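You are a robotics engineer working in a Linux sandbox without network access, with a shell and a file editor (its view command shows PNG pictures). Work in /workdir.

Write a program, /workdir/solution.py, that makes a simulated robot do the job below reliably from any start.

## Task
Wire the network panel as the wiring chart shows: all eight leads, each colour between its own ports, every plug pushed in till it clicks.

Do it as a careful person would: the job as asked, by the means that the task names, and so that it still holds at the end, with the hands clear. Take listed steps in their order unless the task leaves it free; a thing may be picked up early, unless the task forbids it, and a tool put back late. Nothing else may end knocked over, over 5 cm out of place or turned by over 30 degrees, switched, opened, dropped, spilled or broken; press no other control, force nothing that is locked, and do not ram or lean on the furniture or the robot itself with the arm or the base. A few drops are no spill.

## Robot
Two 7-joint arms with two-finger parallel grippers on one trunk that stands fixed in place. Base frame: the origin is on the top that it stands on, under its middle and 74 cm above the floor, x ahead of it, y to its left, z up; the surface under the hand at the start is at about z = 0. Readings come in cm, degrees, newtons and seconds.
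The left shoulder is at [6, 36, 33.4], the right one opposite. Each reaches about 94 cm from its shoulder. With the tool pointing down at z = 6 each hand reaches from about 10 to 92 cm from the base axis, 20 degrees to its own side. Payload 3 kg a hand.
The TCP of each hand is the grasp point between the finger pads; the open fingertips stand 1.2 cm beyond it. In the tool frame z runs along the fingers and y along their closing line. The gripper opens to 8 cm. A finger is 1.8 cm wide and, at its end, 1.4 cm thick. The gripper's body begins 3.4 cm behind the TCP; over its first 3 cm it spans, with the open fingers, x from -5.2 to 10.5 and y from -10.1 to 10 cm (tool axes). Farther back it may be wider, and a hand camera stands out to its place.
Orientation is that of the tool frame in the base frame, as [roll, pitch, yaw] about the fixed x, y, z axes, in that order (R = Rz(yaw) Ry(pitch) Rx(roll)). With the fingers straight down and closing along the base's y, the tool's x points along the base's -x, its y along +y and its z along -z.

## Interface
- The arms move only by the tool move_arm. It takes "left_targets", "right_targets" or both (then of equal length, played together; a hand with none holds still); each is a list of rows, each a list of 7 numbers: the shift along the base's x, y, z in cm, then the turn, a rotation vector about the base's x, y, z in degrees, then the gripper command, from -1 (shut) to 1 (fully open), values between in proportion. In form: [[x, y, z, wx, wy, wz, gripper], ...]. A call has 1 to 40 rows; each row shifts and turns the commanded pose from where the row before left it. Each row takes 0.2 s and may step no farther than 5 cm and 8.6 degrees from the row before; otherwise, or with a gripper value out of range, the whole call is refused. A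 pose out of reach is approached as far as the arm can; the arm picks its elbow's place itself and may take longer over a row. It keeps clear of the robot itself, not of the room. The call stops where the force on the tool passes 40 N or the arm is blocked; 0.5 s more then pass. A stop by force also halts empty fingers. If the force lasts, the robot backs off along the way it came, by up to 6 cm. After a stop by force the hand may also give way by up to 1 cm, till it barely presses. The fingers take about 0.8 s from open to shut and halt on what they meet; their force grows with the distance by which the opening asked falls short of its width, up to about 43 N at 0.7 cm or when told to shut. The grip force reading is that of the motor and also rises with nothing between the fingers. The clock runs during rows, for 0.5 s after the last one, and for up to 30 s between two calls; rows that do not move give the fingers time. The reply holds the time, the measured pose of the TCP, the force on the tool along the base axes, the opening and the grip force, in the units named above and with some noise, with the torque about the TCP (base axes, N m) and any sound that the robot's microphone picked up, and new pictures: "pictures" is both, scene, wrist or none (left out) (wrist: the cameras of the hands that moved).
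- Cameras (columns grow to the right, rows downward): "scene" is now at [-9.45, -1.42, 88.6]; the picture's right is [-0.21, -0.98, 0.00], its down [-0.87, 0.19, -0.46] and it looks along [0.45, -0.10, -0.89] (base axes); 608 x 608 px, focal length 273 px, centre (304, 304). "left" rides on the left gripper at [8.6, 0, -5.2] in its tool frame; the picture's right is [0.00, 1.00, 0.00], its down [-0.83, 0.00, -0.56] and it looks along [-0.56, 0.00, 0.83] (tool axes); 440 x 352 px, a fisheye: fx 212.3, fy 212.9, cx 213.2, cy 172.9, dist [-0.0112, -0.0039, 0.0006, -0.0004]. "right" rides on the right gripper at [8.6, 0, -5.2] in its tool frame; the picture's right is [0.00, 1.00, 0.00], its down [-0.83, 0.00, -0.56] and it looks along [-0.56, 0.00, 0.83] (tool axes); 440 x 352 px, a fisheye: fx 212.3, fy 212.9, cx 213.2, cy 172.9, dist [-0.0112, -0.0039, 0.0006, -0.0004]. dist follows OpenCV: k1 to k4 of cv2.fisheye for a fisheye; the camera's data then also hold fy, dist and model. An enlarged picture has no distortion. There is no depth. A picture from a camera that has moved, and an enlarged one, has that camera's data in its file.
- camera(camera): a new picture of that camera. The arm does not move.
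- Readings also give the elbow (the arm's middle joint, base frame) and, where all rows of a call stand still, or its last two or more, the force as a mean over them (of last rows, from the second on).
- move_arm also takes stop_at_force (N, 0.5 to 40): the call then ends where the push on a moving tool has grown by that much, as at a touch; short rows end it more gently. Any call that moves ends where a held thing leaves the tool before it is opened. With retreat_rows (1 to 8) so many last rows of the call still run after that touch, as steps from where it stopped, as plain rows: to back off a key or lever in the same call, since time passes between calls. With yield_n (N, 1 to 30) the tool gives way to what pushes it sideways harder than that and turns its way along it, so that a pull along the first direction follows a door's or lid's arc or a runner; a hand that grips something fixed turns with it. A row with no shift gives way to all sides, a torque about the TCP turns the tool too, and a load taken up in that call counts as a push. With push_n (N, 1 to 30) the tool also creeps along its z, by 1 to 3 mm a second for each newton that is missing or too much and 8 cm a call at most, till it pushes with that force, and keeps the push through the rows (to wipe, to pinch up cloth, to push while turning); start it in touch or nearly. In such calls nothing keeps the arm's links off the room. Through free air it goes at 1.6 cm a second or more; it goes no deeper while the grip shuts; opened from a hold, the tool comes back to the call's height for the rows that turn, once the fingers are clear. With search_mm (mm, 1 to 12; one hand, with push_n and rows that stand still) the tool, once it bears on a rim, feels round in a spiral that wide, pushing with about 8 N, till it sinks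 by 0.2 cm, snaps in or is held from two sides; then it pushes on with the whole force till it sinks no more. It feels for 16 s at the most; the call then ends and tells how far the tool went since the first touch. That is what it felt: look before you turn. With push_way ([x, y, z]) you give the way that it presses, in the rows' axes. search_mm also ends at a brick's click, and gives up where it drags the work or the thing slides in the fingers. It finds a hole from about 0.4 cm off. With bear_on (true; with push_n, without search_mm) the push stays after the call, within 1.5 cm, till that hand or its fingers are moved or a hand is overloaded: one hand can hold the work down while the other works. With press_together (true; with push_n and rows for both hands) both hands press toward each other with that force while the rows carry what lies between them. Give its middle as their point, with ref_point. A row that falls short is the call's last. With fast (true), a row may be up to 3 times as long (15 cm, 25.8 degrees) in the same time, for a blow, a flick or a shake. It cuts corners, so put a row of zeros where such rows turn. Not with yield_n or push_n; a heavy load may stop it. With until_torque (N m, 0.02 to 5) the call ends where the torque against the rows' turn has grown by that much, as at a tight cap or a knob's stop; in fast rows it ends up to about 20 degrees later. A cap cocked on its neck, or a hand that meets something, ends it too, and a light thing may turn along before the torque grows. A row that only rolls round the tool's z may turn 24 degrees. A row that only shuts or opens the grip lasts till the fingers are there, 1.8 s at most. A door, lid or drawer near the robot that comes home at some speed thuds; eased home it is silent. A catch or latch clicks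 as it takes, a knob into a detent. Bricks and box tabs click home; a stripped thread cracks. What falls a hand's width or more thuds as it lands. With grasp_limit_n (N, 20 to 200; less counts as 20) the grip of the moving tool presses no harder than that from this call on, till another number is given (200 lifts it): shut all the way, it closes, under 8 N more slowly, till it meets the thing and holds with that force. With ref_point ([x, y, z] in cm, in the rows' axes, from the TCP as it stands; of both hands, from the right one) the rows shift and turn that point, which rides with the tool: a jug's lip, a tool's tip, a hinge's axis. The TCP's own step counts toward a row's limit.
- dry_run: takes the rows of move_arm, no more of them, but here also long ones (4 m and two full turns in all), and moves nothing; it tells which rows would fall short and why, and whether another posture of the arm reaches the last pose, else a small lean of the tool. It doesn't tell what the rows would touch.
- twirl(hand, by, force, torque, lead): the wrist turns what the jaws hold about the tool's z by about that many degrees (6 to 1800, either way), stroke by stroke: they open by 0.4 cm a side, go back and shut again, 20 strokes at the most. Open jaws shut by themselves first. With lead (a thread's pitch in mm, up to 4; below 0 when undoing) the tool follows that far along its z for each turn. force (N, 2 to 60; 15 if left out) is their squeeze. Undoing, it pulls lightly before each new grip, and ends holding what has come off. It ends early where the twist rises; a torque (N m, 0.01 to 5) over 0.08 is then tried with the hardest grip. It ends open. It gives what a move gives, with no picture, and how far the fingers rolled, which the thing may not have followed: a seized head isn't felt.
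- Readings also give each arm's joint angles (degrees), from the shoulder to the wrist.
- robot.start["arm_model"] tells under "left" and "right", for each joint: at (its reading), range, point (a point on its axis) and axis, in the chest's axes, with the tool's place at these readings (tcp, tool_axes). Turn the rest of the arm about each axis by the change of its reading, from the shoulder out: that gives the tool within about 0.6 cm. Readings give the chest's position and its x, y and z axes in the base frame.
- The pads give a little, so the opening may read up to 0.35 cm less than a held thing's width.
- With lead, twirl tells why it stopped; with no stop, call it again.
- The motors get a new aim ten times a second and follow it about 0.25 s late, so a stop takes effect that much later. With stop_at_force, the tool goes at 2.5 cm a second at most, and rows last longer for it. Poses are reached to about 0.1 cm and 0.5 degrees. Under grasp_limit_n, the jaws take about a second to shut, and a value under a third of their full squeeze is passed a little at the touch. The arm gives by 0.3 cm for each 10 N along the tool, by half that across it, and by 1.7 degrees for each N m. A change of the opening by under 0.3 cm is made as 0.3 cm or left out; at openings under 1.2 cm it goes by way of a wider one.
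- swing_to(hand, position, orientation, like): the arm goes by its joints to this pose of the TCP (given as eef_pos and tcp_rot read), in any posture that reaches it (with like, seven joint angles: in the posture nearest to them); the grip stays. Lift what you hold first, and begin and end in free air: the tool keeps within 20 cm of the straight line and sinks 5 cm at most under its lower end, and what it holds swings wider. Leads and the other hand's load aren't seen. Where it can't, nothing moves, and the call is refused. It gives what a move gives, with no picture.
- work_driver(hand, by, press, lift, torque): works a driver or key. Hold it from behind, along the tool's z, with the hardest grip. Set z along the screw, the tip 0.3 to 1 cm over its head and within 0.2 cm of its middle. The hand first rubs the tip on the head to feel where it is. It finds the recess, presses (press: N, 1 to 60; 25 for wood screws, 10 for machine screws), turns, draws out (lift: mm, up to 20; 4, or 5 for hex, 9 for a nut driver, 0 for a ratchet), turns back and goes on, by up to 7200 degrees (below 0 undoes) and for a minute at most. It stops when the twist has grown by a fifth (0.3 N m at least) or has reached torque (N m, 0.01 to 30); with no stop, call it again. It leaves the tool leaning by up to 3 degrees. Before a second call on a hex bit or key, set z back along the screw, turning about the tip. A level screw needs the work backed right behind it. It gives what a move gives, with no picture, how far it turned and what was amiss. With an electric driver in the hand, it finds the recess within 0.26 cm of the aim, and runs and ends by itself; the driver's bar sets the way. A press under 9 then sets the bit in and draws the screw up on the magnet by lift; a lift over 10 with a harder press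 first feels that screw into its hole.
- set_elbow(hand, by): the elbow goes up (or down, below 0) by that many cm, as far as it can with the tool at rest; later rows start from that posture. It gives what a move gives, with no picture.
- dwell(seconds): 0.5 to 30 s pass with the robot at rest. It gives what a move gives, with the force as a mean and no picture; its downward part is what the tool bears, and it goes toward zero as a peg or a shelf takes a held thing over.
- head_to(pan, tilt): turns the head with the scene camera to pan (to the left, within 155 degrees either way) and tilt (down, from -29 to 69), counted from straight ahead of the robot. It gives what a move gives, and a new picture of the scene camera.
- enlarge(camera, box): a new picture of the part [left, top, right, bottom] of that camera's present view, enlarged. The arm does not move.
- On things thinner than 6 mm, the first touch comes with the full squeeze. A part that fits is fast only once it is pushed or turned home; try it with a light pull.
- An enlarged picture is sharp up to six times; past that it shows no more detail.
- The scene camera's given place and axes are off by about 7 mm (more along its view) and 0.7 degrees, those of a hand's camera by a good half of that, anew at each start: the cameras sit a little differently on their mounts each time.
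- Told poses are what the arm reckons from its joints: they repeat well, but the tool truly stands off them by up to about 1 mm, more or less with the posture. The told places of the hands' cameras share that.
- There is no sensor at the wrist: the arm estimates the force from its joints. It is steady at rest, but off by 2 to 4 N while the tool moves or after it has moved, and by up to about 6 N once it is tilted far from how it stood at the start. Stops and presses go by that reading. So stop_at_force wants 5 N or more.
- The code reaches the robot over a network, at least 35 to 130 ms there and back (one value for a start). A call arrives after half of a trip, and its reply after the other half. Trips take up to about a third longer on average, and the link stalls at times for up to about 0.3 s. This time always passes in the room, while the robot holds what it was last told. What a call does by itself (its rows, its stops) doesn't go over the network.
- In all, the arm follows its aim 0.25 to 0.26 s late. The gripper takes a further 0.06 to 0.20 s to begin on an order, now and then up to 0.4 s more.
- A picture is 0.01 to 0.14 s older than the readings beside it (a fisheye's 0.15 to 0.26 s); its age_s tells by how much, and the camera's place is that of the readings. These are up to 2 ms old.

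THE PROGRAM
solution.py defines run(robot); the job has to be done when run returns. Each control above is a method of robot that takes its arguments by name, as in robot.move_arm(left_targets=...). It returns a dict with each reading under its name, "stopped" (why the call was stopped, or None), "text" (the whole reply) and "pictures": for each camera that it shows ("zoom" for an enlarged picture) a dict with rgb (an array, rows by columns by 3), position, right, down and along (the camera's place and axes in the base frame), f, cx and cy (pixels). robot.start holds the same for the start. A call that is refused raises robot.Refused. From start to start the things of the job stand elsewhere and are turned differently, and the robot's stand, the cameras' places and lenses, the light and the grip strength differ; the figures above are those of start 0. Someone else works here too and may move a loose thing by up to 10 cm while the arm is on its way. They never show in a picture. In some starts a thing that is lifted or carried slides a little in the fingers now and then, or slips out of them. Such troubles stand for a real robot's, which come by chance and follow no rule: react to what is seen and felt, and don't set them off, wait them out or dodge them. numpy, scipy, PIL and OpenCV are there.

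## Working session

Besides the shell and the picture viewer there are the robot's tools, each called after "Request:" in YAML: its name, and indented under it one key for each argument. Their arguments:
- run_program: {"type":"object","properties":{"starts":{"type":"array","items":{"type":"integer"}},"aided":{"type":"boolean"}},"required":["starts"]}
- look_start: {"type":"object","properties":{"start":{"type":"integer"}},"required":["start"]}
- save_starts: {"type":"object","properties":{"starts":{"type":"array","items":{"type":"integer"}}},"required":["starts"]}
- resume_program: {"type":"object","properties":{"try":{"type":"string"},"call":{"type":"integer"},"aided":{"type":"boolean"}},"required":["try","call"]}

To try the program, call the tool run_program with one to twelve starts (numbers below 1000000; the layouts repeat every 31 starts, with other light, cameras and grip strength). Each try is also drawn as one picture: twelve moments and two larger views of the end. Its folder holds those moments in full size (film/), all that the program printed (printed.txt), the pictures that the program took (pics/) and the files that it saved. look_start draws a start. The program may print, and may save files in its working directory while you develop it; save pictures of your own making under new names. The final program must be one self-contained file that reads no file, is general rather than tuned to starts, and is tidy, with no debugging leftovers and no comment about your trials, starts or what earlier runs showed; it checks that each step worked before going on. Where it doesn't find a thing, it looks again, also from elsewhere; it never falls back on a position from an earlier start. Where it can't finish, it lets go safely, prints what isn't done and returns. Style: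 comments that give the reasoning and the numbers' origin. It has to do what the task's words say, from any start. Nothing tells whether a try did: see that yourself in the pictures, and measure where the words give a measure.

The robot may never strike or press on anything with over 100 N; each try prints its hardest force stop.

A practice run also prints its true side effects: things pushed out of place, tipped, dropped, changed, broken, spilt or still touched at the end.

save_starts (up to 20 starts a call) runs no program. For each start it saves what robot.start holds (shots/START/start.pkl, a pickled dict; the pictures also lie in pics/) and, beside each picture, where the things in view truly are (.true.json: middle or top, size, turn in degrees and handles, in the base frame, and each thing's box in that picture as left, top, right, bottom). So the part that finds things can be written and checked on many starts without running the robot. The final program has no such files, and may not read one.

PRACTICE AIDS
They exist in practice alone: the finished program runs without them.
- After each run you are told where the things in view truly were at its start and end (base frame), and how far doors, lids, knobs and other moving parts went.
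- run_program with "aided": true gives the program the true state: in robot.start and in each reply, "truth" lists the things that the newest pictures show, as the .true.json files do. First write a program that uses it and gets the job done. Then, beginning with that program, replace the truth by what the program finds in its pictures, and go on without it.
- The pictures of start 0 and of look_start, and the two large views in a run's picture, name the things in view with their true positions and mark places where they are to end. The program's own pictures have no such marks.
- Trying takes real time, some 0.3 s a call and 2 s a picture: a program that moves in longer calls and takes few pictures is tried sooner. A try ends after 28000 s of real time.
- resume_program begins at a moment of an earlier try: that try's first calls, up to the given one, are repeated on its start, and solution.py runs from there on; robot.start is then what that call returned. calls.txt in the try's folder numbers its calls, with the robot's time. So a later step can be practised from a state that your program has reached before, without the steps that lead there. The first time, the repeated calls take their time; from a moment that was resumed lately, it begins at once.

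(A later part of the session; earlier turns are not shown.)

View /workdir/tmp/a.png

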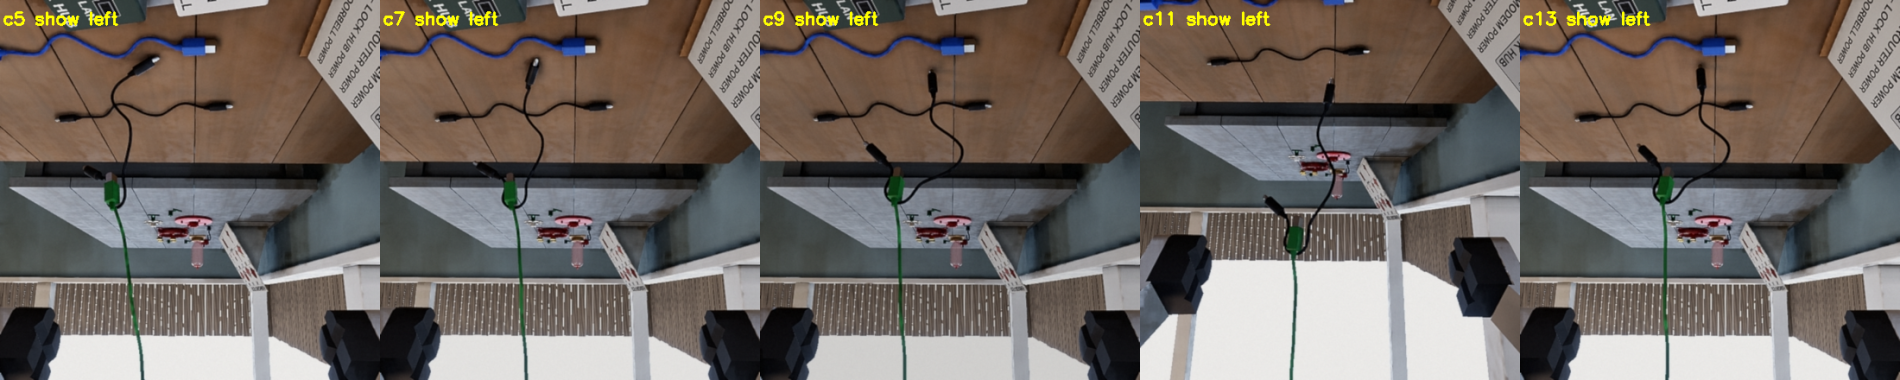

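```bash
cd /workdir; cat mk; ls -la src; wc -l src/*.py; ls tries 2>/dev/null | tail -5; ls
```

```text
#!/bin/sh
cd /workdir
if [ "$1" = final ]; then cat src/[a-w]_*.py > solution.py; else cat src/[a-w]_*.py src/x9.py $@ > solution.py; fi
python -m pyflakes solution.py 2>/dev/null; python -c "import ast;ast.parse(open('solution.py').read())"
total 144
drwxr-xr-x 2 agent agent  4096 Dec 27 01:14 .
drwxr-xr-x 8 agent agent  4096 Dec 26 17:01 ..
-rw-r--r-- 1 agent agent 12253 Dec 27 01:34 a_base.py
-rw-r--r-- 1 agent agent  7209 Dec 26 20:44 b_panel.py
-rw-r--r-- 1 agent agent 15000 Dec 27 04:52 c_plug.py
-rw-r--r-- 1 agent agent  4761 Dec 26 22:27 d_table.py
-rw-r--r-- 1 agent agent 45138 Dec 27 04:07 e_job.py
-rw-r--r-- 1 agent agent  1954 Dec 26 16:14 x0.py
-rw-r--r-- 1 agent agent  3388 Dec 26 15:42 x1.py
-rw-r--r-- 1 agent agent  6156 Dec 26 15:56 x2.py
-rw-r--r-- 1 agent agent  1512 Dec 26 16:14 x3.py
-rw-r--r-- 1 agent agent  1559 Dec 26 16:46 x4.py
-rw-r--r-- 1 agent agent    37 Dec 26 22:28 x5.py
-rw-r--r-- 1 agent agent   358 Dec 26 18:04 x6.py
-rw-r--r-- 1 agent agent  1006 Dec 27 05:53 x7.py
-rw-r--r-- 1 agent agent  8028 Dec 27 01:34 x9.py
   274 src/a_base.py
   144 src/b_panel.py
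   244 src/c_plug.py
    79 src/d_table.py
   794 src/e_job.py
    36 src/x0.py
    58 src/x1.py
    85 src/x2.py
    22 src/x3.py
    22 src/x4.py
     2 src/x5.py
     8 src/x6.py
    18 src/x7.py
   134 src/x9.py
  1920 total
mk
pics
runs
shots
solution.py
src
start0
tmp
```

```bash
cd /workdir; cat src/a_base.py src/b_panel.py
```

```text
"""Wire the network panel."""
import itertools

import cv2
import numpy as np
from scipy.optimize import least_squares
from scipy.spatial.transform import Rotation

HANDS = ("left", "right")
SIDE = {"left": 1, "right": -1}
OTHER = {"left": "right", "right": "left"}
SHOULDER = {"left": np.array([6, 36, 33.4]), "right": np.array([6, -36, 33.4])}
UP = np.array([0.0, 0.0, 1.0])

# The panel, in its own frame: origin at the router's POWER port, u toward the
# rear, v to the left. All lengths in this file are in cm.
TOP = 3.4  # height of the devices' tops, which the ports are flush with
PORTS = {
    "MODEM LAN": (11.2, 16.5, "lan"), "MODEM POWER": (11.2, 12.7, "power"),
    "SUPPLY A": (11.2, 5.4, "power"), "SUPPLY B": (11.2, 1.8, "power"),
    "SUPPLY C": (11.2, -1.8, "power"), "SUPPLY D": (11.2, -5.4, "power"),
    "DOORBELL POWER": (11.2, -12.7, "power"), "DOORBELL LAN": (11.2, -16.5, "lan"),
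    "THERMOSTAT USB": (0, 14.8, "usb"), "ROUTER USB": (0, 6.8, "usb"),
    "ROUTER WAN": (0, 3.4, "lan"), "ROUTER POWER": (0, 0, "power"),
    "ROUTER LAN 1": (0, -3.4, "lan"), "ROUTER LAN 2": (0, -6.8, "lan"),
    "LOCK HUB POWER": (0, -12.9, "power"), "LOCK HUB LAN": (0, -16.7, "lan"),
}
# The devices' tops: u from, u to, v from, v to, brightness (1 is white).
DEVICES = [(6.0, 14.1, 10.3, 18.9, 0.15), (6.0, 14.1, -7.9, 7.9, 0.5), (6.0, 14.1, -18.9, -10.3, 1.0),
           (-5.0, 3.0, 10.7, 18.9, 1.0), (-5.0, 3.0, -8.9, 8.9, 0.15), (-5.0, 3.0, -18.9, -10.7, 0.25)]


# ---------------------------------------------------------------- geometry

def turn(vector):
    """The rotation matrix of a rotation vector in degrees."""
    return cv2.Rodrigues(np.radians(np.asarray(vector, float)))[0]


def turn_between(a, b):
    """The rotation vector in degrees, about the base's axes, that takes frame a to frame b."""
    return np.degrees(Rotation.from_matrix(b @ a.T).as_rotvec())


def about_z(degrees):
    return turn([0, 0, degrees])


def unit(v):
    return v / np.linalg.norm(v)


def wrap(degrees, period=360):
    return (degrees + period / 2) % period - period / 2


def heading_of(v):
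    return np.degrees(np.arctan2(v[1], v[0]))


def tool_frame(heading, lean=0.0):
    """Fingers down, the camera on the side of `heading`, the wrist leaning that way by `lean`."""
    return about_z(heading) @ turn([0, lean, 0]) @ np.diag([1.0, -1.0, -1.0])


def camera_side(pose):
    """The level direction in which a hand's camera stands out."""
    return unit(np.cross(UP, pose.R[:, 1]))


def bearing(hand, point):
    """The heading from a hand's shoulder to a point."""
    return heading_of(point - SHOULDER[hand])


def wrist_turn(hand, pose):
    """How far a hand's camera is turned outward from its arm; the last joint allows -29 to 299 degrees."""
    return wrap(SIDE[hand] * (heading_of(camera_side(pose)) - bearing(hand, pose.p)) - 135) + 135


class Pose:
    """A rigid frame: origin p, axes in the columns of R."""

    def __init__(self, p, R):
        self.p, self.R = np.array(p, float), np.array(R, float)

    def __matmul__(self, other):
        return Pose(self.p + self.R @ other.p, self.R @ other.R)

    def inverse(self):
        return Pose(-self.R.T @ self.p, self.R.T)

    def outward(self, points):
        return np.asarray(points, float) @ self.R.T + self.p

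    def inward(self, points):
        return (np.asarray(points, float) - self.p) @ self.R

    def shifted(self, by):
        return Pose(self.p + by, self.R)

    def nudged(self, x):
        """Shifted by x[:3] and turned by x[3:] (degrees), both in its own axes."""
        return self @ Pose(x[:3], turn(x[3:6]))


class View:
    """An undistorted picture and the camera that took it."""

    def __init__(self, picture, gains=1.0):
        self.rgb = np.uint8(np.minimum(picture["rgb"] * gains + 0.5, 255))
        self.f, self.centre = picture["f"], np.array([picture["cx"], picture["cy"]], float)
        self.camera = self.told = camera_of(picture)

    def project(self, points):
        q = self.camera.inward(points)
        return self.centre + self.f * q[..., :2] / np.maximum(q[..., 2:], 1e-3)

    def ray(self, pixel):
        return unit(self.camera.R @ np.append((pixel - self.centre) / self.f, 1.0))

    def holds(self, pixels, margin=0):
        return ((pixels >= margin) & (pixels <= np.array(self.rgb.shape[1::-1]) - 1 - margin)).all(-1)

    def sample(self, image, points):
        uv = self.project(points).astype(np.float32)
        return cv2.remap(image, uv[..., 0], uv[..., 1], cv2.INTER_LINEAR, borderMode=cv2.BORDER_CONSTANT)


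def camera_of(picture):
    axes = np.column_stack([picture["right"], picture["down"], picture["along"]])
    return Pose(picture["position"], Rotation.from_matrix(axes).as_matrix())


def level_grid(frame, u_range, v_range, per_cm):
    """Points on a frame's u-v plane, laid out as the pixels of a picture (rows: u, columns: v)."""
    u, v = (np.arange(round(a * per_cm), round(b * per_cm) + 1) / per_cm for a, b in (u_range, v_range))
    u, v = np.meshgrid(u, v, indexing="ij")
    return frame.outward(np.dstack([u, v, 0 * u]))


# ---------------------------------------------------------------- the robot

def eased(rows):
    """The rows with each shift spread over a second: a hanging lead's period, so that it is not set swinging."""
    out = np.pad(np.array(rows), ((2, 2), (0, 0)))
    out[:, :3] = np.column_stack([np.convolve(shifts, np.ones(5) / 5) for shifts in np.array(rows).T[:3]])
    out[:, 6] = rows[0][6]
    return out.tolist()


class Rig:
    """The robot, with absolute poses and calibrated hand cameras."""

    def __init__(self, robot):
        self.robot, self.reply = robot, robot.start
        pictures = robot.start["pictures"]
        self.lens = {name: pictures[name] for name in HANDS + ("scene",)}
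        self.mount = {h: self.pose(h).inverse() @ camera_of(pictures[h]) for h in HANDS}
        self.camera_error = {name: np.zeros(6) for name in self.lens}
        self.gains = {name: np.ones(3) for name in self.lens}  # of red, green and blue, to undo the colour cast
        self.opening = {h: 8 for h in HANDS}  # as last commanded
        self.aim = {h: self.pose(h) for h in HANDS}  # likewise: rows count from there, not from the reading
        self.sounds = []

    def pose(self, hand):
        angles = self.reply[hand + "_tcp_rot"]
        return Pose(self.reply[hand + "_eef_pos"], Rotation.from_euler("xyz", angles, degrees=True).as_matrix())

    def width(self, hand):
        return self.reply[hand + "_opening"]

    def call(self, control, **arguments):
        reply = getattr(self.robot, control)(**arguments)
        self.reply = {**self.reply, **reply}
        self.sounds += [line for line in reply["text"].splitlines() if line.startswith("heard")]
        return reply

    def rows(self, paths, step=4.5, turn_step=8.0):
        """Rows of move_arm that lead the hands through their lists of poses, in step with each other."""
        rows = {h: [] for h in paths}
        at = dict(self.aim)
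        for k in range(max(map(len, paths.values()))):
            goals = [path[min(k, len(path) - 1)] for path in paths.values()]
            legs = {h: np.append(g.p - at[h].p, turn_between(at[h].R, g.R)) for h, g in zip(paths, goals)}
            count = 1 + int(max(max(np.linalg.norm(d[:3]) / step, np.linalg.norm(d[3:]) / turn_step)
                                for d in legs.values()))
            for h, goal in zip(paths, goals):
                rows[h] += [[*map(float, legs[h] / count), self.opening[h] / 4 - 1]] * count
                at[h] = goal
        return rows

    def still(self, hand, count):
        return [[0.0] * 6 + [self.opening[hand] / 4 - 1]] * count

    def move(self, paths, step=4.5, gently=False, **options):
        """Plays the paths; tells whether the hands arrived."""
        rows = {h: (eased(r) if gently else r) + self.still(h, 1) for h, r in self.rows(paths, step).items()}
        for first in range(0, len(next(iter(rows.values()))), 40):
            reply = self.call("move_arm", **{h + "_targets": r[first:first + 40] for h, r in rows.items()}, **options)
            if reply["stopped"] or "out of reach" in reply["text"]:
                self.aim.update({h: self.pose(h) for h in paths})
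                return False
        for hand, (*_, goal) in paths.items():
            # A press or a stop leaves the commanded pose up to 1 cm off the measured one, which shows
            # in the next move's miss. A small miss is mostly friction, and is only partly believed.
            now, share = self.pose(hand), 0.3 if self.is_at(hand, goal, 0.25, 1.2) else 1
            self.aim[hand] = Pose(goal.p + share * (now.p - goal.p), turn(share * turn_between(goal.R, now.R)) @ goal.R)
        return all(self.is_at(h, path[-1], 1.6, 6) for h, path in paths.items())

    def is_at(self, hand, goal, cm=1.2, degrees=4):
        now = self.pose(hand)
        return np.linalg.norm(now.p - goal.p) < cm and np.linalg.norm(turn_between(now.R, goal.R)) < degrees

    def reaches(self, paths):
        rows = self.rows(paths, step=400, turn_step=179)
        return "short" not in self.call("dry_run", **{h + "_targets": r for h, r in rows.items()})["text"]

    def is_contorted(self, hand):
        """The arm picks its own posture, and with use winds up its shoulder or flips its wrist."""
        _, _, shoulder, _, forearm, wrist, _ = self.reply[hand + "_joint angles"]
        return abs(shoulder) > 50 or abs(forearm) > 90 or wrist < 10

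    def raise_elbow(self, hand):
        """An elbow that has sunk to one side would wind up the shoulder as the arm stretches."""
        if 25 < abs(self.reply[hand + "_joint angles"][2]) < 100:
            self.call("set_elbow", hand=hand, by=25)

    def swing(self, hand, pose):
        """Goes by the joints to a pose, in the plain posture: the elbow up, between shoulder and hand."""
        like = [-SIDE[hand] * bearing(hand, pose.p), 0, 0, 120, 0, 60, np.clip(wrist_turn(hand, pose) - 180, -205, 115)]
        angles = Rotation.from_matrix(pose.R).as_euler("xyz", degrees=True)
        try:
            self.call("swing_to", hand=hand, position=pose.p.tolist(), orientation=angles.tolist(), like=[*map(float, like)])
        except self.robot.Refused:
            return
        self.aim[hand] = self.pose(hand)

    def grip(self, hand, opening):
        self.opening[hand] = min(opening, 8)
        self.call("move_arm", **{hand + "_targets": self.still(hand, 3)})
        return self.width(hand)

    def press(self, hand, way, force, rows, **options):
        self.call("move_arm", **{hand + "_targets": self.still(hand, rows)},
                  push_n=force, push_way=[float(c) for c in way], **options)
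        self.aim[hand] = self.pose(hand)

    def look(self, name, point, radius):
        """An enlarged picture of the ball of that radius around a point."""
        lens = self.lens[name]
        camera = camera_of(lens) if name == "scene" else self.pose(name) @ self.mount[name]
        q = camera.nudged(self.camera_error[name]).inward(point)
        if name == "scene":
            offset, half = q[:2] / q[2], radius / q[2]
        else:  # a fisheye's picture is proportional to the angle off its axis
            off_axis = max(np.hypot(q[0], q[1]), 1e-6)
            offset = q[:2] / off_axis * np.arctan2(off_axis, q[2])
            half = np.arctan(radius / np.linalg.norm(q))
        size = np.array(lens["rgb"].shape[1::-1])
        half = min(half * lens["f"], size.min() / 2)
        middle = np.clip([lens["cx"], lens["cy"]] + offset * lens["f"], half, size - half)
        box = [int(round(c)) for c in (*(middle - half), *(middle + half))]
        view = View(self.call("enlarge", camera=name, box=box)["pictures"]["zoom"], self.gains[name])
        view.camera = view.told.nudged(self.camera_error[name])
        return view

    def heard(self, sound):
        """How often the microphone has picked up that sound."""
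        return sum(line.count(sound) for line in self.sounds)

    def aimed_at(self, hand, point, distance, R):
        """The hand's pose, turned as R, that has the point on its camera's axis."""
        return Pose(point - R @ self.mount[hand].outward([0, 0, distance]), R)


# ---------------------------------------------------------------- finding the panel

PORT_PX = 25  # pixels to the cm at which ports are matched


def find_panel(view):
    """The panel's frame, good to about a centimetre, by the pattern of its light and dark devices."""
    per_cm, middle = 3, np.array([4.5, 0, 0])
    grid = level_grid(Pose([0, 0, TOP], np.eye(3)), (0, 75), (-60, 60), per_cm)
    rgb = view.sample(view.rgb, grid).astype(np.float32)
    # Two channels: log brightness, and redness, which sets the wooden table apart.
    seen = np.dstack([np.log(rgb.mean(2) + 20), 5 * (rgb[..., 0] - rgb[..., 2]) / (rgb.sum(2) + 30)])
    best_score, best = 0.5, None
    for yaw in range(-30, 31):
        u, v, _ = level_grid(Pose(middle, about_z(-yaw)), (-16, 16), (-24, 24), per_cm).transpose(2, 0, 1)
        pattern = np.full(u.shape + (2,), (np.log(112), 1.0), np.float32)
        for u0, u1, v0, v1, brightness in [(-6.5, 14.3, -19.4, 19.4, 0.65)] + DEVICES:
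            pattern[(u > u0) & (u < u1) & (v > v0) & (v < v1)] = (np.log(230 * brightness + 20), 0)
        _, score, _, (column, row) = cv2.minMaxLoc(cv2.matchTemplate(seen, pattern, cv2.TM_CCOEFF_NORMED))
        if score > best_score:
            centre = grid[row + 16 * per_cm, column + 24 * per_cm]
            best_score, best = score, Pose(centre - about_z(yaw) @ middle, about_z(yaw))
    return best


def colour_gains(views, panel):
    """Gains for red, green and blue that make the supply's top, which is grey, look grey."""
    grid = level_grid(panel, (7, 13), (-7, 7), 3)
    pixels = np.vstack([view.sample(view.rgb, grid)[view.holds(view.project(grid), 2)] for view in views])
    if len(pixels) == 0:
        return np.ones(3)
    shares = np.median((pixels + 1.0) / (pixels + 1.0).mean(1, keepdims=True), axis=0)
    return 1 / shares


def port_frame(panel, name):
    return panel @ Pose([*PORTS[name][:2], 0], np.eye(3))


def port_pattern(kind):
    """A port's two bright outlines, and a mask of the dark frame that they bound."""
    u, v, _ = level_grid(Pose(np.zeros(3), np.eye(3)), (-1.2, 1.2), (-1.2, 1.2), PORT_PX).transpose(2, 0, 1)

    def box(along_u, along_v):
        return np.maximum(abs(u) - along_u / 2, abs(v) - along_v / 2)
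    outer = box(1.8, 2.1)
    inner = {"lan": box(1.05, 1.4), "usb": box(0.68, 1.45), "power": np.hypot(u, v) - 0.38}[kind]
    lines = np.exp(-(outer / 0.07) ** 2) + np.exp(-(inner / 0.07) ** 2)
    return lines.astype(np.float32), ((outer < 0.06) & (inner > -0.06)).astype(np.float32)


def port_scores(view, panel, name, reach):
    """How well a port's pattern fits at each shift within `reach` of where the panel's frame puts it."""
    frame, span = port_frame(panel, name), (-1.2 - reach, 1.2 + reach)
    if not view.holds(view.project(level_grid(frame, (-1, 1), (-1, 1), 1))).all():
        return None
    patch = view.sample(cv2.cvtColor(view.rgb, cv2.COLOR_RGB2GRAY), level_grid(frame, span, span, PORT_PX))
    lines, mask = port_pattern(PORTS[name][2])
    scores = cv2.matchTemplate(patch.astype(np.float32), lines, cv2.TM_CCOEFF_NORMED, mask=mask)
    return np.where(abs(scores) <= 1, scores, 0)


def find_port(view, panel, name, reach):
    """The pixel of a port's middle, or None."""
    scores = port_scores(view, panel, name, reach)
    if scores is None:
        return None
    _, best, _, (j, i) = cv2.minMaxLoc(scores)
    if best < 0.55 or not (0 < i < len(scores) - 1 and 0 < j < len(scores) - 1):
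        return None

    def summit(a, b, c):
        return 0.5 * (a - c) / (a - 2 * b + c - 1e-9)
    peak = np.array([i + summit(*scores[i - 1:i + 2, j]), j + summit(*scores[i, j - 1:j + 2])])
    return view.project(port_frame(panel, name).outward([*(peak - (len(scores) - 1) / 2) / PORT_PX, 0]))


def recentre(views, panel):
    """Shifts the panel's frame to where all its ports fit at once; the scene camera is off by up to 3 cm."""
    maps = [port_scores(view, panel, name, 4.4) for view in views for name in PORTS]
    slack = np.ones((PORT_PX, PORT_PX))  # the hand camera is not yet calibrated either
    votes = [cv2.dilate(np.maximum(m - 0.4, 0), slack) for m in maps if m is not None]
    if not votes:
        return panel
    total = cv2.GaussianBlur(sum(votes), (0, 0), PORT_PX / 4)
    j, i = cv2.minMaxLoc(total)[3]
    return panel @ Pose([*(np.array([i, j]) - (len(total) - 1) / 2) / PORT_PX, 0], np.eye(3))


def adjust(views, panel):
    """The camera's error on its mount and the panel's frame that explain the ports in all views.

    Returns them with the number of ports that agree to 0.1 cm. The priors are the
    stated errors of the mount (0.4 cm, 0.4 degrees) against 0.03 cm for a sighting."""
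    x, panel = np.zeros(10), recentre(views, panel)

    def apply(x):
        for view in views:
            view.camera = view.told.nudged(x[:6])
        return panel.nudged([*x[6:9], 0, 0, x[9]])

    def misses(x):
        frame = apply(x)
        out = []
        for view, name, pixel in sightings:
            point = port_frame(frame, name).p
            out += list((view.project(point) - pixel) / view.f * np.linalg.norm(point - view.camera.p))
        return np.concatenate([out, x[:6] * 0.03 / 0.4, [x[8] * 0.3], x[[6, 7, 9]] * 0.003])

    for reach in (1.6, 0.8, 0.4):
        frame = apply(x)
        sightings = [(view, name, find_port(view, frame, name, reach)) for view in views for name in PORTS]
        sightings = [s for s in sightings if s[2] is not None]
        x = least_squares(misses, x, loss="cauchy", f_scale=reach / 4).x
    agreeing = int((np.hypot(*misses(x)[:2 * len(sightings)].reshape(-1, 2).T) < 0.1).sum())
    return x[:6], apply(x), agreeing


def match_square(view, frame, bare_view, bare_frame, half, reach):
    """How well the square about a frame's origin matches its picture on the bare panel, and at which shift."""
    per_cm = 12

    def patch(view, frame, half):
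        grey = cv2.GaussianBlur(cv2.cvtColor(view.rgb, cv2.COLOR_RGB2GRAY), (0, 0), 0.8)
        return view.sample(grey, level_grid(frame, (-half, half), (-half, half), per_cm))
    scores = cv2.matchTemplate(patch(view, frame, half + reach), patch(bare_view, bare_frame, half), cv2.TM_CCOEFF_NORMED)
    _, best, _, (j, i) = cv2.minMaxLoc(scores)
    return best, (np.array([i, j]) - (len(scores) - 1) / 2) / per_cm


def refind_panel(view, panel, bare_view, bare_panel):
    """The panel's frame, within 2 cm of the one given, by how its two halves have shifted; or None."""
    middle, *halves = (Pose([4.5, v, 0], np.eye(3)) for v in (0, 10, -10))
    for reach in (2, 0.5, 0.5):
        scores, (left, right) = zip(*(match_square(view, panel @ half, bare_view, bare_panel @ half, 9.5, reach) for half in halves))
        panel = panel @ middle.nudged([*(left + right) / 2, 0, 0, 0, np.degrees((right[0] - left[0]) / 20)]) @ middle.inverse()
    return panel if min(scores) > 0.65 else None


def emptiness(view, panel, bare_view, bare_panel, name):
    """How much a port looks as it did on the bare panel: 1.0 if empty, or 0.65 with a cord across; mostly under 0.25 if filled."""
    return match_square(view, port_frame(panel, name), bare_view, port_frame(bare_panel, name), 0.7, 0.3)[0]
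```

```bash
cd /workdir; cat src/c_plug.py src/d_table.py
```

```text
# ---------------------------------------------------------------- seeing plugs

# A plug's frame: origin in the middle of the body's front face, z toward the tip,
# y between the faces that are gripped. Sizes: the body's (x, y), then the metal tip's (x, y, length).
BODY_LENGTH, BOOT_LENGTH = 2.6, 0.9
PLUGS = {"lan": ((1.3, 1.5), (0.8, 1.17, 1.3)),
         "lan across": ((1.5, 1.3), (1.17, 0.8, 1.3)),  # the same plug, held by its broad faces
         "usb": ((1.0, 1.6), (0.45, 1.2, 0.9)),
         "power": ((1.2, 1.2), (0.55, 0.55, 0.95))}
KIND = {"white": "usb", "yellow": "lan", "green": "lan", "blue": "lan", "black": "power"}


def plug_parts(kind):
    """The corners of three convex solids: body, boot and tip."""
    def ring(x, y, z, radius):  # a rectangle with rounded corners; a circle where they meet
        a = np.radians(np.arange(7.5, 360, 15))
        c, s = np.cos(a), np.sin(a)
        return np.column_stack([np.sign(c) * (x / 2 - radius) + radius * c,
                                np.sign(s) * (y / 2 - radius) + radius * s, 0 * a + z])

    def section(x, y, z, inset, radius):
        x, y = x - 2 * inset, y - 2 * inset
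        return ring(x, y, z, x / 2 if kind == "power" else max(radius - inset, 0.005))
    (x, y), (tip_x, tip_y, tip_z) = PLUGS[kind]
    fillet = [(0, 0.1), (0.03, 0.03), (0.1, 0)]
    body = [section(x, y, z, inset, 0.1) for d, inset in fillet for z in (-d, d - BODY_LENGTH)]
    boot = [ring(0.75, 0.75, -BODY_LENGTH, 0.375), ring(0.5, 0.5, -BODY_LENGTH - BOOT_LENGTH, 0.25)]
    tip = [section(tip_x, tip_y, z, inset, 0) for z, inset in ((0, 0), (tip_z - 0.2, 0), (tip_z, 0.08))]
    return [np.vstack(part) for part in (body, boot, tip)]


PARTS = {kind: plug_parts(kind) for kind in PLUGS}


def ramp(value, zero_at, one_at):
    return np.clip((value - zero_at) / (one_at - zero_at), 0, 1)


def likeness(rgb, colour):
    """From 0 to 1, how much each pixel looks like a lead of that colour rather than the wooden table."""
    r, g, b = cv2.GaussianBlur(rgb.astype(np.float32), (0, 0), 0.8).transpose(2, 0, 1)
    total = r + g + b + 25
    level = total / np.percentile(total, 65)  # the cameras set their exposure anew for each picture
    if colour == "yellow":
        return ramp((np.minimum(r, g) - b) / total, 0.16, 0.26)
    if colour == "green":
        return ramp((g - np.maximum(r, b)) / total, 0.03, 0.18)
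    if colour == "blue":
        return ramp((b - np.maximum(r, (r + g) / 2)) / total, 0.07, 0.23)  # in bright light it clips to cyan
    if colour == "white":
        return ramp((np.maximum(r, g) - b) / total, 0.17, 0.08) * ramp((b - r) / total, 0.2, 0.1) * ramp(level, 0.6, 0.9)
    # Black plastic shines, so it is told by its lack of colour: wood stays red in the shade.
    redness = (r - b) / (total + 30)
    wood = np.clip(np.percentile(redness, 65), 0.17, 0.3)
    return ramp(redness / wood, 0.65, 0.35) * ramp(level, 1.0, 0.7) * ramp((np.maximum(g, b) - r) / total, 0.15, 0.08)


def hull_of(view, points):
    """The points' outline in a view: their indices in order, and their pixels."""
    pixels = view.project(points).astype(np.float32)
    order = cv2.convexHull(pixels, returnPoints=False).ravel()
    return order, pixels[order]


def is_inside(polygon, pixels, margin):
    """Which pixels lie in a convex outline (as from hull_of), or within `margin` of it."""
    along = np.roll(polygon, -1, 0) - polygon
    outward = np.column_stack([along[:, 1], -along[:, 0]]) / (np.linalg.norm(along, axis=1)[:, None] + 1e-9)
    return (((pixels[:, None] - polygon) * outward).sum(2) < margin).all(1)


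def outline(view, kind, plug):
    """Points on a plug's silhouette (in its frame), their outward normals in the view, and which are the tip's."""
    hulls = [hull_of(view, plug.outward(part)) for part in PARTS[kind]]
    per_cm = view.f / np.linalg.norm(plug.p - view.camera.p)
    points, normals, on_tip = [], [], []
    for index, (part, (order, polygon)) in enumerate(zip(PARTS[kind], hulls)):
        along = np.roll(polygon, -1, 0) - polygon
        lengths = np.linalg.norm(along, axis=1) + 1e-9
        ends = np.cumsum(lengths)
        at = np.arange(0, ends[-1], 0.1 * per_cm)
        edge = np.searchsorted(ends, at)
        share = (1 - (ends[edge] - at) / lengths[edge])[:, None]
        corners = part[order]
        p = corners[edge] * (1 - share) + np.roll(corners, -1, 0)[edge] * share
        # Body and boot have one colour, and the body hides the tip's root.
        keep = ~is_inside(hulls[1 if index == 0 else 0][1], view.project(plug.outward(p)), 0.08 * per_cm)
        if index == 1:
            keep &= p[:, 2] > 0.05 - BODY_LENGTH - BOOT_LENGTH  # the cord goes on from there
        points.append(p[keep])
        normals.append((np.column_stack([along[:, 1], -along[:, 0]]) / lengths[:, None])[edge][keep])
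        on_tip.append(np.full(keep.sum(), index == 2))
    return np.vstack(points), np.vstack(normals), np.concatenate(on_tip)


class Sight:
    """A view, prepared for fitting a plug of one colour."""

    def __init__(self, view, colour, kind):
        self.view, self.kind = view, kind
        # The square root evens out the contrast between dark and bright parts.
        self.tone = np.sqrt(cv2.GaussianBlur(view.rgb.astype(np.float32), (0, 0), 0.85) / 255)
        self.slopes = [cv2.Sobel(self.tone, cv2.CV_32F, *order) / 8 for order in ((1, 0), (0, 1))]
        self.like = likeness(view.rgb, colour)
        if colour == "black":  # from the side it mirrors the brown table; the dark devices behind it are bluish
            grey, (r, g, b) = self.tone.mean(2), (self.tone ** 2 * 255).transpose(2, 0, 1)
            self.like = ramp(grey / np.percentile(grey, 65), 0.8, 0.5) * ramp((b - r) / (r + g + b + 25), 0.12, 0.04)

    def edginess(self, points, normals):
        """From 0 to 1, how far an edge runs across these normals at each row of points; a faint one counts almost in full."""
        across = np.linalg.norm(sum(self.view.sample(slope, points) * normals[:, k, None] for k, slope in enumerate(self.slopes)), axis=2)
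        return (across / (across + 0.015)).mean(1)

    def edges(self, plug, reach):
        """Seeks the plug's edge across its predicted outline, up to `reach` either way.

        Returns the outline's points and normals, the pixels found, their weights, the pixels per cm and which are the tip's."""
        points, normals, on_tip = outline(self.view, self.kind, plug)
        pixels = self.view.project(plug.outward(points))
        per_cm = self.view.f / np.linalg.norm(plug.p - self.view.camera.p)
        stride = max(reach * per_cm / 10, 0.35)
        steps = np.arange(-16, 17) * stride
        uv = (pixels[:, None] + normals[:, None] * steps[:, None]).astype(np.float32)
        like, tone = (cv2.remap(image, uv[..., 0], uv[..., 1], cv2.INTER_LINEAR, borderMode=cv2.BORDER_REPLICATE)
                      for image in (self.like, self.tone))

        def drop(profile, width):  # the mean of `width` samples inside less that of as many outside
            return sum(profile[:, 5 - k:28 - k] - profile[:, 5 + k:28 + k] for k in range(1, width + 1)) / width
        contrast = np.linalg.norm(drop(tone, 2), axis=2)
        # An edge counts in full where the plug's colour ends at it. The metal tip mirrors
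        # its surroundings, so its edges are taken by contrast alone, and only from close by.
        leaving = np.clip(drop(like, 5), 0, 1)
        trust = np.where(on_tip[:, None], 0.3 * (reach < 0.1), leaving + 0.15 * (reach < 0.1))
        strength = contrast * trust * np.exp(-0.5 * (np.arange(-11, 12) / 10) ** 2)
        best, row = strength[:, 1:-1].argmax(1) + 1, np.arange(len(points))
        a, b, c = (contrast[row, best + k] for k in (-1, 0, 1))
        shift = (best - 11 + np.clip(0.5 * (a - c) / np.minimum(a - 2 * b + c, -1e-6), -1, 1)) * stride
        weights = np.minimum(strength[row, best] / 0.06, 1) * self.view.holds(pixels, 3)
        return points, normals, pixels + normals * shift[:, None], weights, per_cm, on_tip


def fit_plug(sights, guess):
    """Moves a plug's frame till its outline lies on the edges in all views.

    Returns the frame, the share of the outline of body and boot that lies on an edge, how well
    the tip's outline does, and how far the plug seems to have moved between the views."""
    # The unknowns, with how far each may be off: three shifts and three turns in the plug's
    # axes, how much blur has thinned it, and for each view a shift across the line of sight.
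    spread = np.array([1, 1, 1, 15, 15, 30, 0.03] + [0.1] * 2 * len(sights))
    x = np.zeros(len(spread))

    def placed(x):
        return [guess.nudged(x).shifted(sight.view.camera.R[:, :2] @ shift) for sight, shift in zip(sights, x[7:].reshape(-1, 2))]

    def misses(x):
        return np.concatenate([((sight.view.project(plug.outward(points)) - pixels) * normals).sum(1) / per_cm - x[6]
                               for sight, plug, (points, normals, pixels, _, per_cm, _) in zip(sights, placed(x), found)])
    for reach in (0.4, 0.25, 0.15, 0.08, 0.05):
        found = [sight.edges(plug, reach) for sight, plug in zip(sights, placed(x))]
        weights, scale = np.concatenate([f[3] for f in found]), reach / 3
        for _ in range(3):  # Gauss-Newton steps that give less weight to stray edges
            miss = misses(x)
            slopes = np.column_stack([(misses(x + d) - miss) / 0.01 for d in 0.01 * np.eye(len(x))])
            w = weights / (1 + (miss / scale) ** 2) / (3 * scale) ** 2
            x = x - np.linalg.solve(slopes.T * w @ slopes + np.diag(spread ** -2), slopes.T @ (w * miss) + x / spread ** 2)
    body = (weights * np.exp(-(misses(x) / 0.035) ** 2))[~np.concatenate([f[5] for f in found])].mean()
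    tips = [sight.edginess(plug.outward(points[None, on_tip]), normals[on_tip])
            for sight, plug, (points, normals, *_, on_tip) in zip(sights, placed(x), found) if on_tip.any()]
    return guess.nudged(x), float(body), float(np.mean(tips or 0)), float(abs(x[7:]).max())


def fit_held(sight, guess):
    """A plug's frame in the fingers, where colour is no help, and how well its outline then lies on edges.

    The pads leave it free only to slide and tilt in their own plane. The camera looks along
    that plane, so one of the shifts shows only in the plug's size and the tilt hardly at all."""
    points, normals, _ = outline(sight.view, sight.kind, guess)
    points = points * (0.98 if sight.kind == "power" else 0.99)  # the rounded edges mirror what lies behind them

    def best_of(middle, half_sizes, pitches):
        axes = [m + np.arange(-h, h + 1e-6, pitch) for m, h, pitch in zip(middle, half_sizes, pitches)]
        shifts = np.stack(np.meshgrid(*axes), -1).reshape(-1, 3)
        scores = sight.edginess(guess.outward(points + shifts[:, None]), normals)
        return shifts[scores.argmax()], float(scores.max())
    shift, _ = best_of((-0.2, 0, 0), (0.9, 0.15, 1.2), (0.1, 0.03, 0.04))
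    shift, quality = best_of(shift, (0.12, 0.02, 0.04), (0.02, 0.01, 0.01))
    return guess.nudged([*shift, 0, 0, 0]), quality


def locate_plugs(sights, middle):
    """The three likeliest frames, but for their twist, of a plug that hangs within 7 cm of `middle`."""
    axes = [np.arange(low, high + 0.01, 0.25) for low, high in ((-7, 7), (-7, 7), (-4, 6))]
    offsets = np.stack(np.meshgrid(*axes, indexing="ij"), -1).reshape(len(axes[0]), -1, 3)
    # A cord with a kink can hold its plug almost level, but mostly it hangs plumb.
    tilts = [(tilt, a) for tilt, pitch in ((0, 360), (18, 60), (36, 30), (56, 30), (76, 30)) for a in range(0, 360, pitch)]
    plugs = [Pose(middle, about_z(a) @ turn([tilt, 0, 0]) @ about_z(-a) @ tool_frame(0)).nudged([0, 0, BODY_LENGTH / 2, 0, 0, 0])
             for tilt, a in tilts]
    totals, per_cm, half = 0, 12, 36  # the pictures are shrunk to 12 pixels a cm
    for sight in sights:
        view = sight.view
        scale = per_cm * np.linalg.norm(middle - view.camera.p) / view.f
        like = cv2.resize(sight.like, None, fx=scale, fy=scale, interpolation=cv2.INTER_AREA)
        pixels = np.float32((view.project(middle + offsets) + 0.5) * scale - 0.5)
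        scores = []
        for plug in plugs:  # all kinds are about as thick as the round one
            outlines = [(hull_of(view, plug.outward(part))[1] - view.project(middle)) * scale for part in PARTS["power"][:2]]
            body, boot = (cv2.fillConvexPoly(np.zeros((2 * half + 1,) * 2, np.float32), np.int32(o + half + 0.5), 1)
                          for o in outlines)
            inside = np.maximum(body, boot)
            around = (cv2.dilate(body, np.ones((15, 15))) - cv2.dilate(body, np.ones((5, 5)))) * (1 - inside)
            match = cv2.filter2D(like, -1, inside / inside.sum() - around / around.sum(), borderType=cv2.BORDER_CONSTANT)
            scores.append(cv2.remap(np.maximum(match, 0), pixels[..., 0], pixels[..., 1], cv2.INTER_LINEAR))
        totals = totals + np.array(scores) / len(sights)
    totals = totals * (1 - np.array(tilts)[:, :1, None] / 600) * np.exp(-((offsets[..., :2] / 11) ** 2).sum(2))
    best, found = totals.max(0), []
    while len(found) < 3 and best.max() > 0.2:  # a plug scores 0.3 to 0.9
        i, j = np.unravel_index(best.argmax(), best.shape)
        found.append(plugs[totals[:, i, j].argmax()].shifted(offsets[i, j]))
        best[np.linalg.norm(offsets - offsets[i, j], axis=2) < 1.5] = 0
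    return found


def trace_cord(sights, plug):
    """Points along the first 9 cm of the cord, from a plug's boot on: the smooth course that most views show."""
    ridges = []
    for sight in sights:  # what has the lead's colour and is too thin to be anything else
        per_cm = sight.view.f / np.linalg.norm(plug.p - sight.view.camera.p)
        disc = cv2.getStructuringElement(cv2.MORPH_ELLIPSE, (int(0.55 * per_cm) * 2 + 1,) * 2)
        thin = sight.like - 0.7 * cv2.morphologyEx(sight.like, cv2.MORPH_OPEN, disc)
        ridges.append(cv2.GaussianBlur(thin, (0, 0), 0.12 * per_cm))
    bends = np.array([(a, b, 0) for a in range(-24, 25, 6) for b in range(-24, 25, 6)])  # degrees in a step of 0.6 cm
    turns = np.array([turn(bend) for bend in bends])
    boot = plug.nudged([0, 0, -BODY_LENGTH - BOOT_LENGTH, 0, 0, 0])
    courses, axes, totals = boot.p[None, None], boot.R[None], np.zeros(1)
    for _ in range(15):  # each of the best courses so far is tried with each bend; it should lead upward
        turned = axes[:, None] @ turns
        ends = courses[:, -1:] - 0.6 * turned[..., 2]
        seen = np.mean([np.sqrt(sight.view.sample(ridge, ends) + 0.05) for sight, ridge in zip(sights, ridges)], axis=0)
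        scores = totals[:, None] + seen - 2e-4 * (bends ** 2).sum(1) - 0.4 * turned[..., 2, 2]
        best = np.unravel_index(np.argsort(-scores.ravel())[:300], scores.shape)
        courses, axes, totals = np.hstack([courses[best[0]], ends[best][:, None]]), turned[best], scores[best]
    return courses[0, 1:]


# ---------------------------------------------------------------- seeing what lies on the table

CORD = 0.45  # a cord's thickness
CHART_HALF_WIDTH, CHART_HEIGHT, CHART_SLOPE = 21.4, 26.5, 60


class Probe:
    """Takes means of a level picture over boxes, each given in cm from every one of the chosen pixels."""

    def __init__(self, image, chosen, per_cm):
        self.image, self.pixels, self.per_cm = image, np.argwhere(chosen)[:30000], per_cm

    def mean(self, heading, along, across):
        counts = [int(np.clip(abs(b - a) / 0.2, 2, 16)) for a, b in (along, across)]
        u, v = np.meshgrid(*(a + (b - a) * (np.arange(n) + 0.5) / n for (a, b), n in zip((along, across), counts)))
        offsets = np.column_stack([u.ravel(), v.ravel()]) @ about_z(heading)[:2, :2].T * self.per_cm
        rows, columns = (np.float32(self.pixels[:, k, None]) + np.float32(offsets[:, k]) for k in (0, 1))
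        return cv2.remap(self.image, columns, rows, cv2.INTER_LINEAR, borderMode=cv2.BORDER_REPLICATE).mean(1)

    def sides(self, heading, along, inner, outer):
        """The means over a box to the left and its twin to the right."""
        return np.array([self.mean(heading, along, (side * inner, side * outer)) for side in (1, -1)])


def find_chart(view, panel):
    """The frame of the chart's foot, by the lower edge and corners of the pale sheet behind the panel; or None."""
    per_cm, half = 4, CHART_HALF_WIDTH
    grid = level_grid(Pose(panel.p * [1, 1, 0], panel.R), (16.5, 45), (-45, 45), per_cm)
    pale = np.log(view.sample(view.rgb, grid)[..., 2].astype(np.float32) + 20)  # paper has over twice the wood's blue
    probe = Probe(pale, np.roll(pale, -2, 0) - np.roll(pale, 2, 0) > 0.2, per_cm)
    best_score, best = 0.4, None
    for yaw in range(-15, 16) if len(probe.pixels) else ():
        edge = probe.sides(yaw, (0, 0.6), 0, half) - probe.sides(yaw, (-0.6, 0), 0, half)
        corners = probe.sides(yaw, (0, 2), half - 1, half) - probe.sides(yaw, (0, 2), half, half + 1)
        scores = (edge + 0.6 * corners).mean(0)
        if scores.max() > best_score:
            best_score, best = scores.max(), Pose(grid[tuple(probe.pixels[scores.argmax()])], panel.R @ about_z(yaw))
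    # A wooden lip hides the foot, which lies 1 cm before the edge that shows.
    return best and best.nudged([-1.0, 0, 0, 0, 0, 0])


def lying_scores(probe, kind, heading):
    """About 1 on a plug lying with its tip toward `heading`; with no kind, on a stretch of cord that runs that way."""
    if kind is None:  # the fingers need the room on both sides
        halves = [probe.mean(heading, part, (-0.15, 0.15)) for part in ((-1.2, 0), (0, 1.2))]
        return np.min(halves, axis=0) - probe.sides(heading, (-1.2, 1.2), 0.5, 2.2).sum(0)
    half, front = PLUGS[kind][0][1] / 2, BODY_LENGTH / 2
    # A cord, however it lies, leaves one of the body's four quarters empty. Boot and cord tell the rear from the tip.
    body = np.min([probe.sides(heading, part, 0.15, half - 0.05) for part in ((-front, 0), (0, front))], axis=(0, 1))
    beside = probe.sides(heading, (-front - 1.2, front), half + 0.2, half + 0.7).mean(0)
    rear = probe.mean(heading, (-3.2, -front), (-CORD / 2, CORD / 2)) - probe.mean(heading, (front + 0.8, 3.6), (-0.4, 0.4))
    return 0.8 * (body - 1.3 * beside) + 0.2 * rear


def lying_spots(view, colour, kind, grid, allowed):
    """Where on a level grid a plug (or, with no kind, a cord) of that colour lies, best first.

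    Each spot is (score, crowding, pose): the second tells how much of the room for the fingers
    on either side is taken by leads, and the pose has its x along the plug toward the tip."""
    per_cm = round(1 / np.linalg.norm(grid[1, 0] - grid[0, 0]))
    like = view.sample(likeness(view.rgb, colour), grid)
    narrow, wide = (cv2.blur(like, (round(cm * per_cm),) * 2) for cm in (0.9 if kind else 0.3, 5))
    chosen = allowed & (narrow > (0.65 if kind else 0.45)) & (wide < 0.55)
    if not chosen.any():
        return []
    probe = Probe(like, chosen, per_cm)
    clutter = Probe(view.sample(np.max([likeness(view.rgb, other) for other in KIND], axis=0), grid), chosen, per_cm)
    headings = np.arange(-180, 180, 6) if kind else np.arange(-90, 90, 6)
    scores = np.array([lying_scores(probe, kind, heading) for heading in headings])
    best, points, spots = scores.max(0), grid[tuple(probe.pixels.T)], []
    while len(spots) < 24 and best.max() > 0.3:
        i = best.argmax()
        heading = headings[scores[:, i].argmax()]
        crowded = clutter.sides(heading, (-1.3, 1.3), 1.0, 2.4)[:, i].sum()
        spots.append((float(best[i]), float(crowded), Pose(points[i], about_z(heading))))
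        best[np.linalg.norm(points - points[i], axis=1) < 2.4] = 0
    return spots
```

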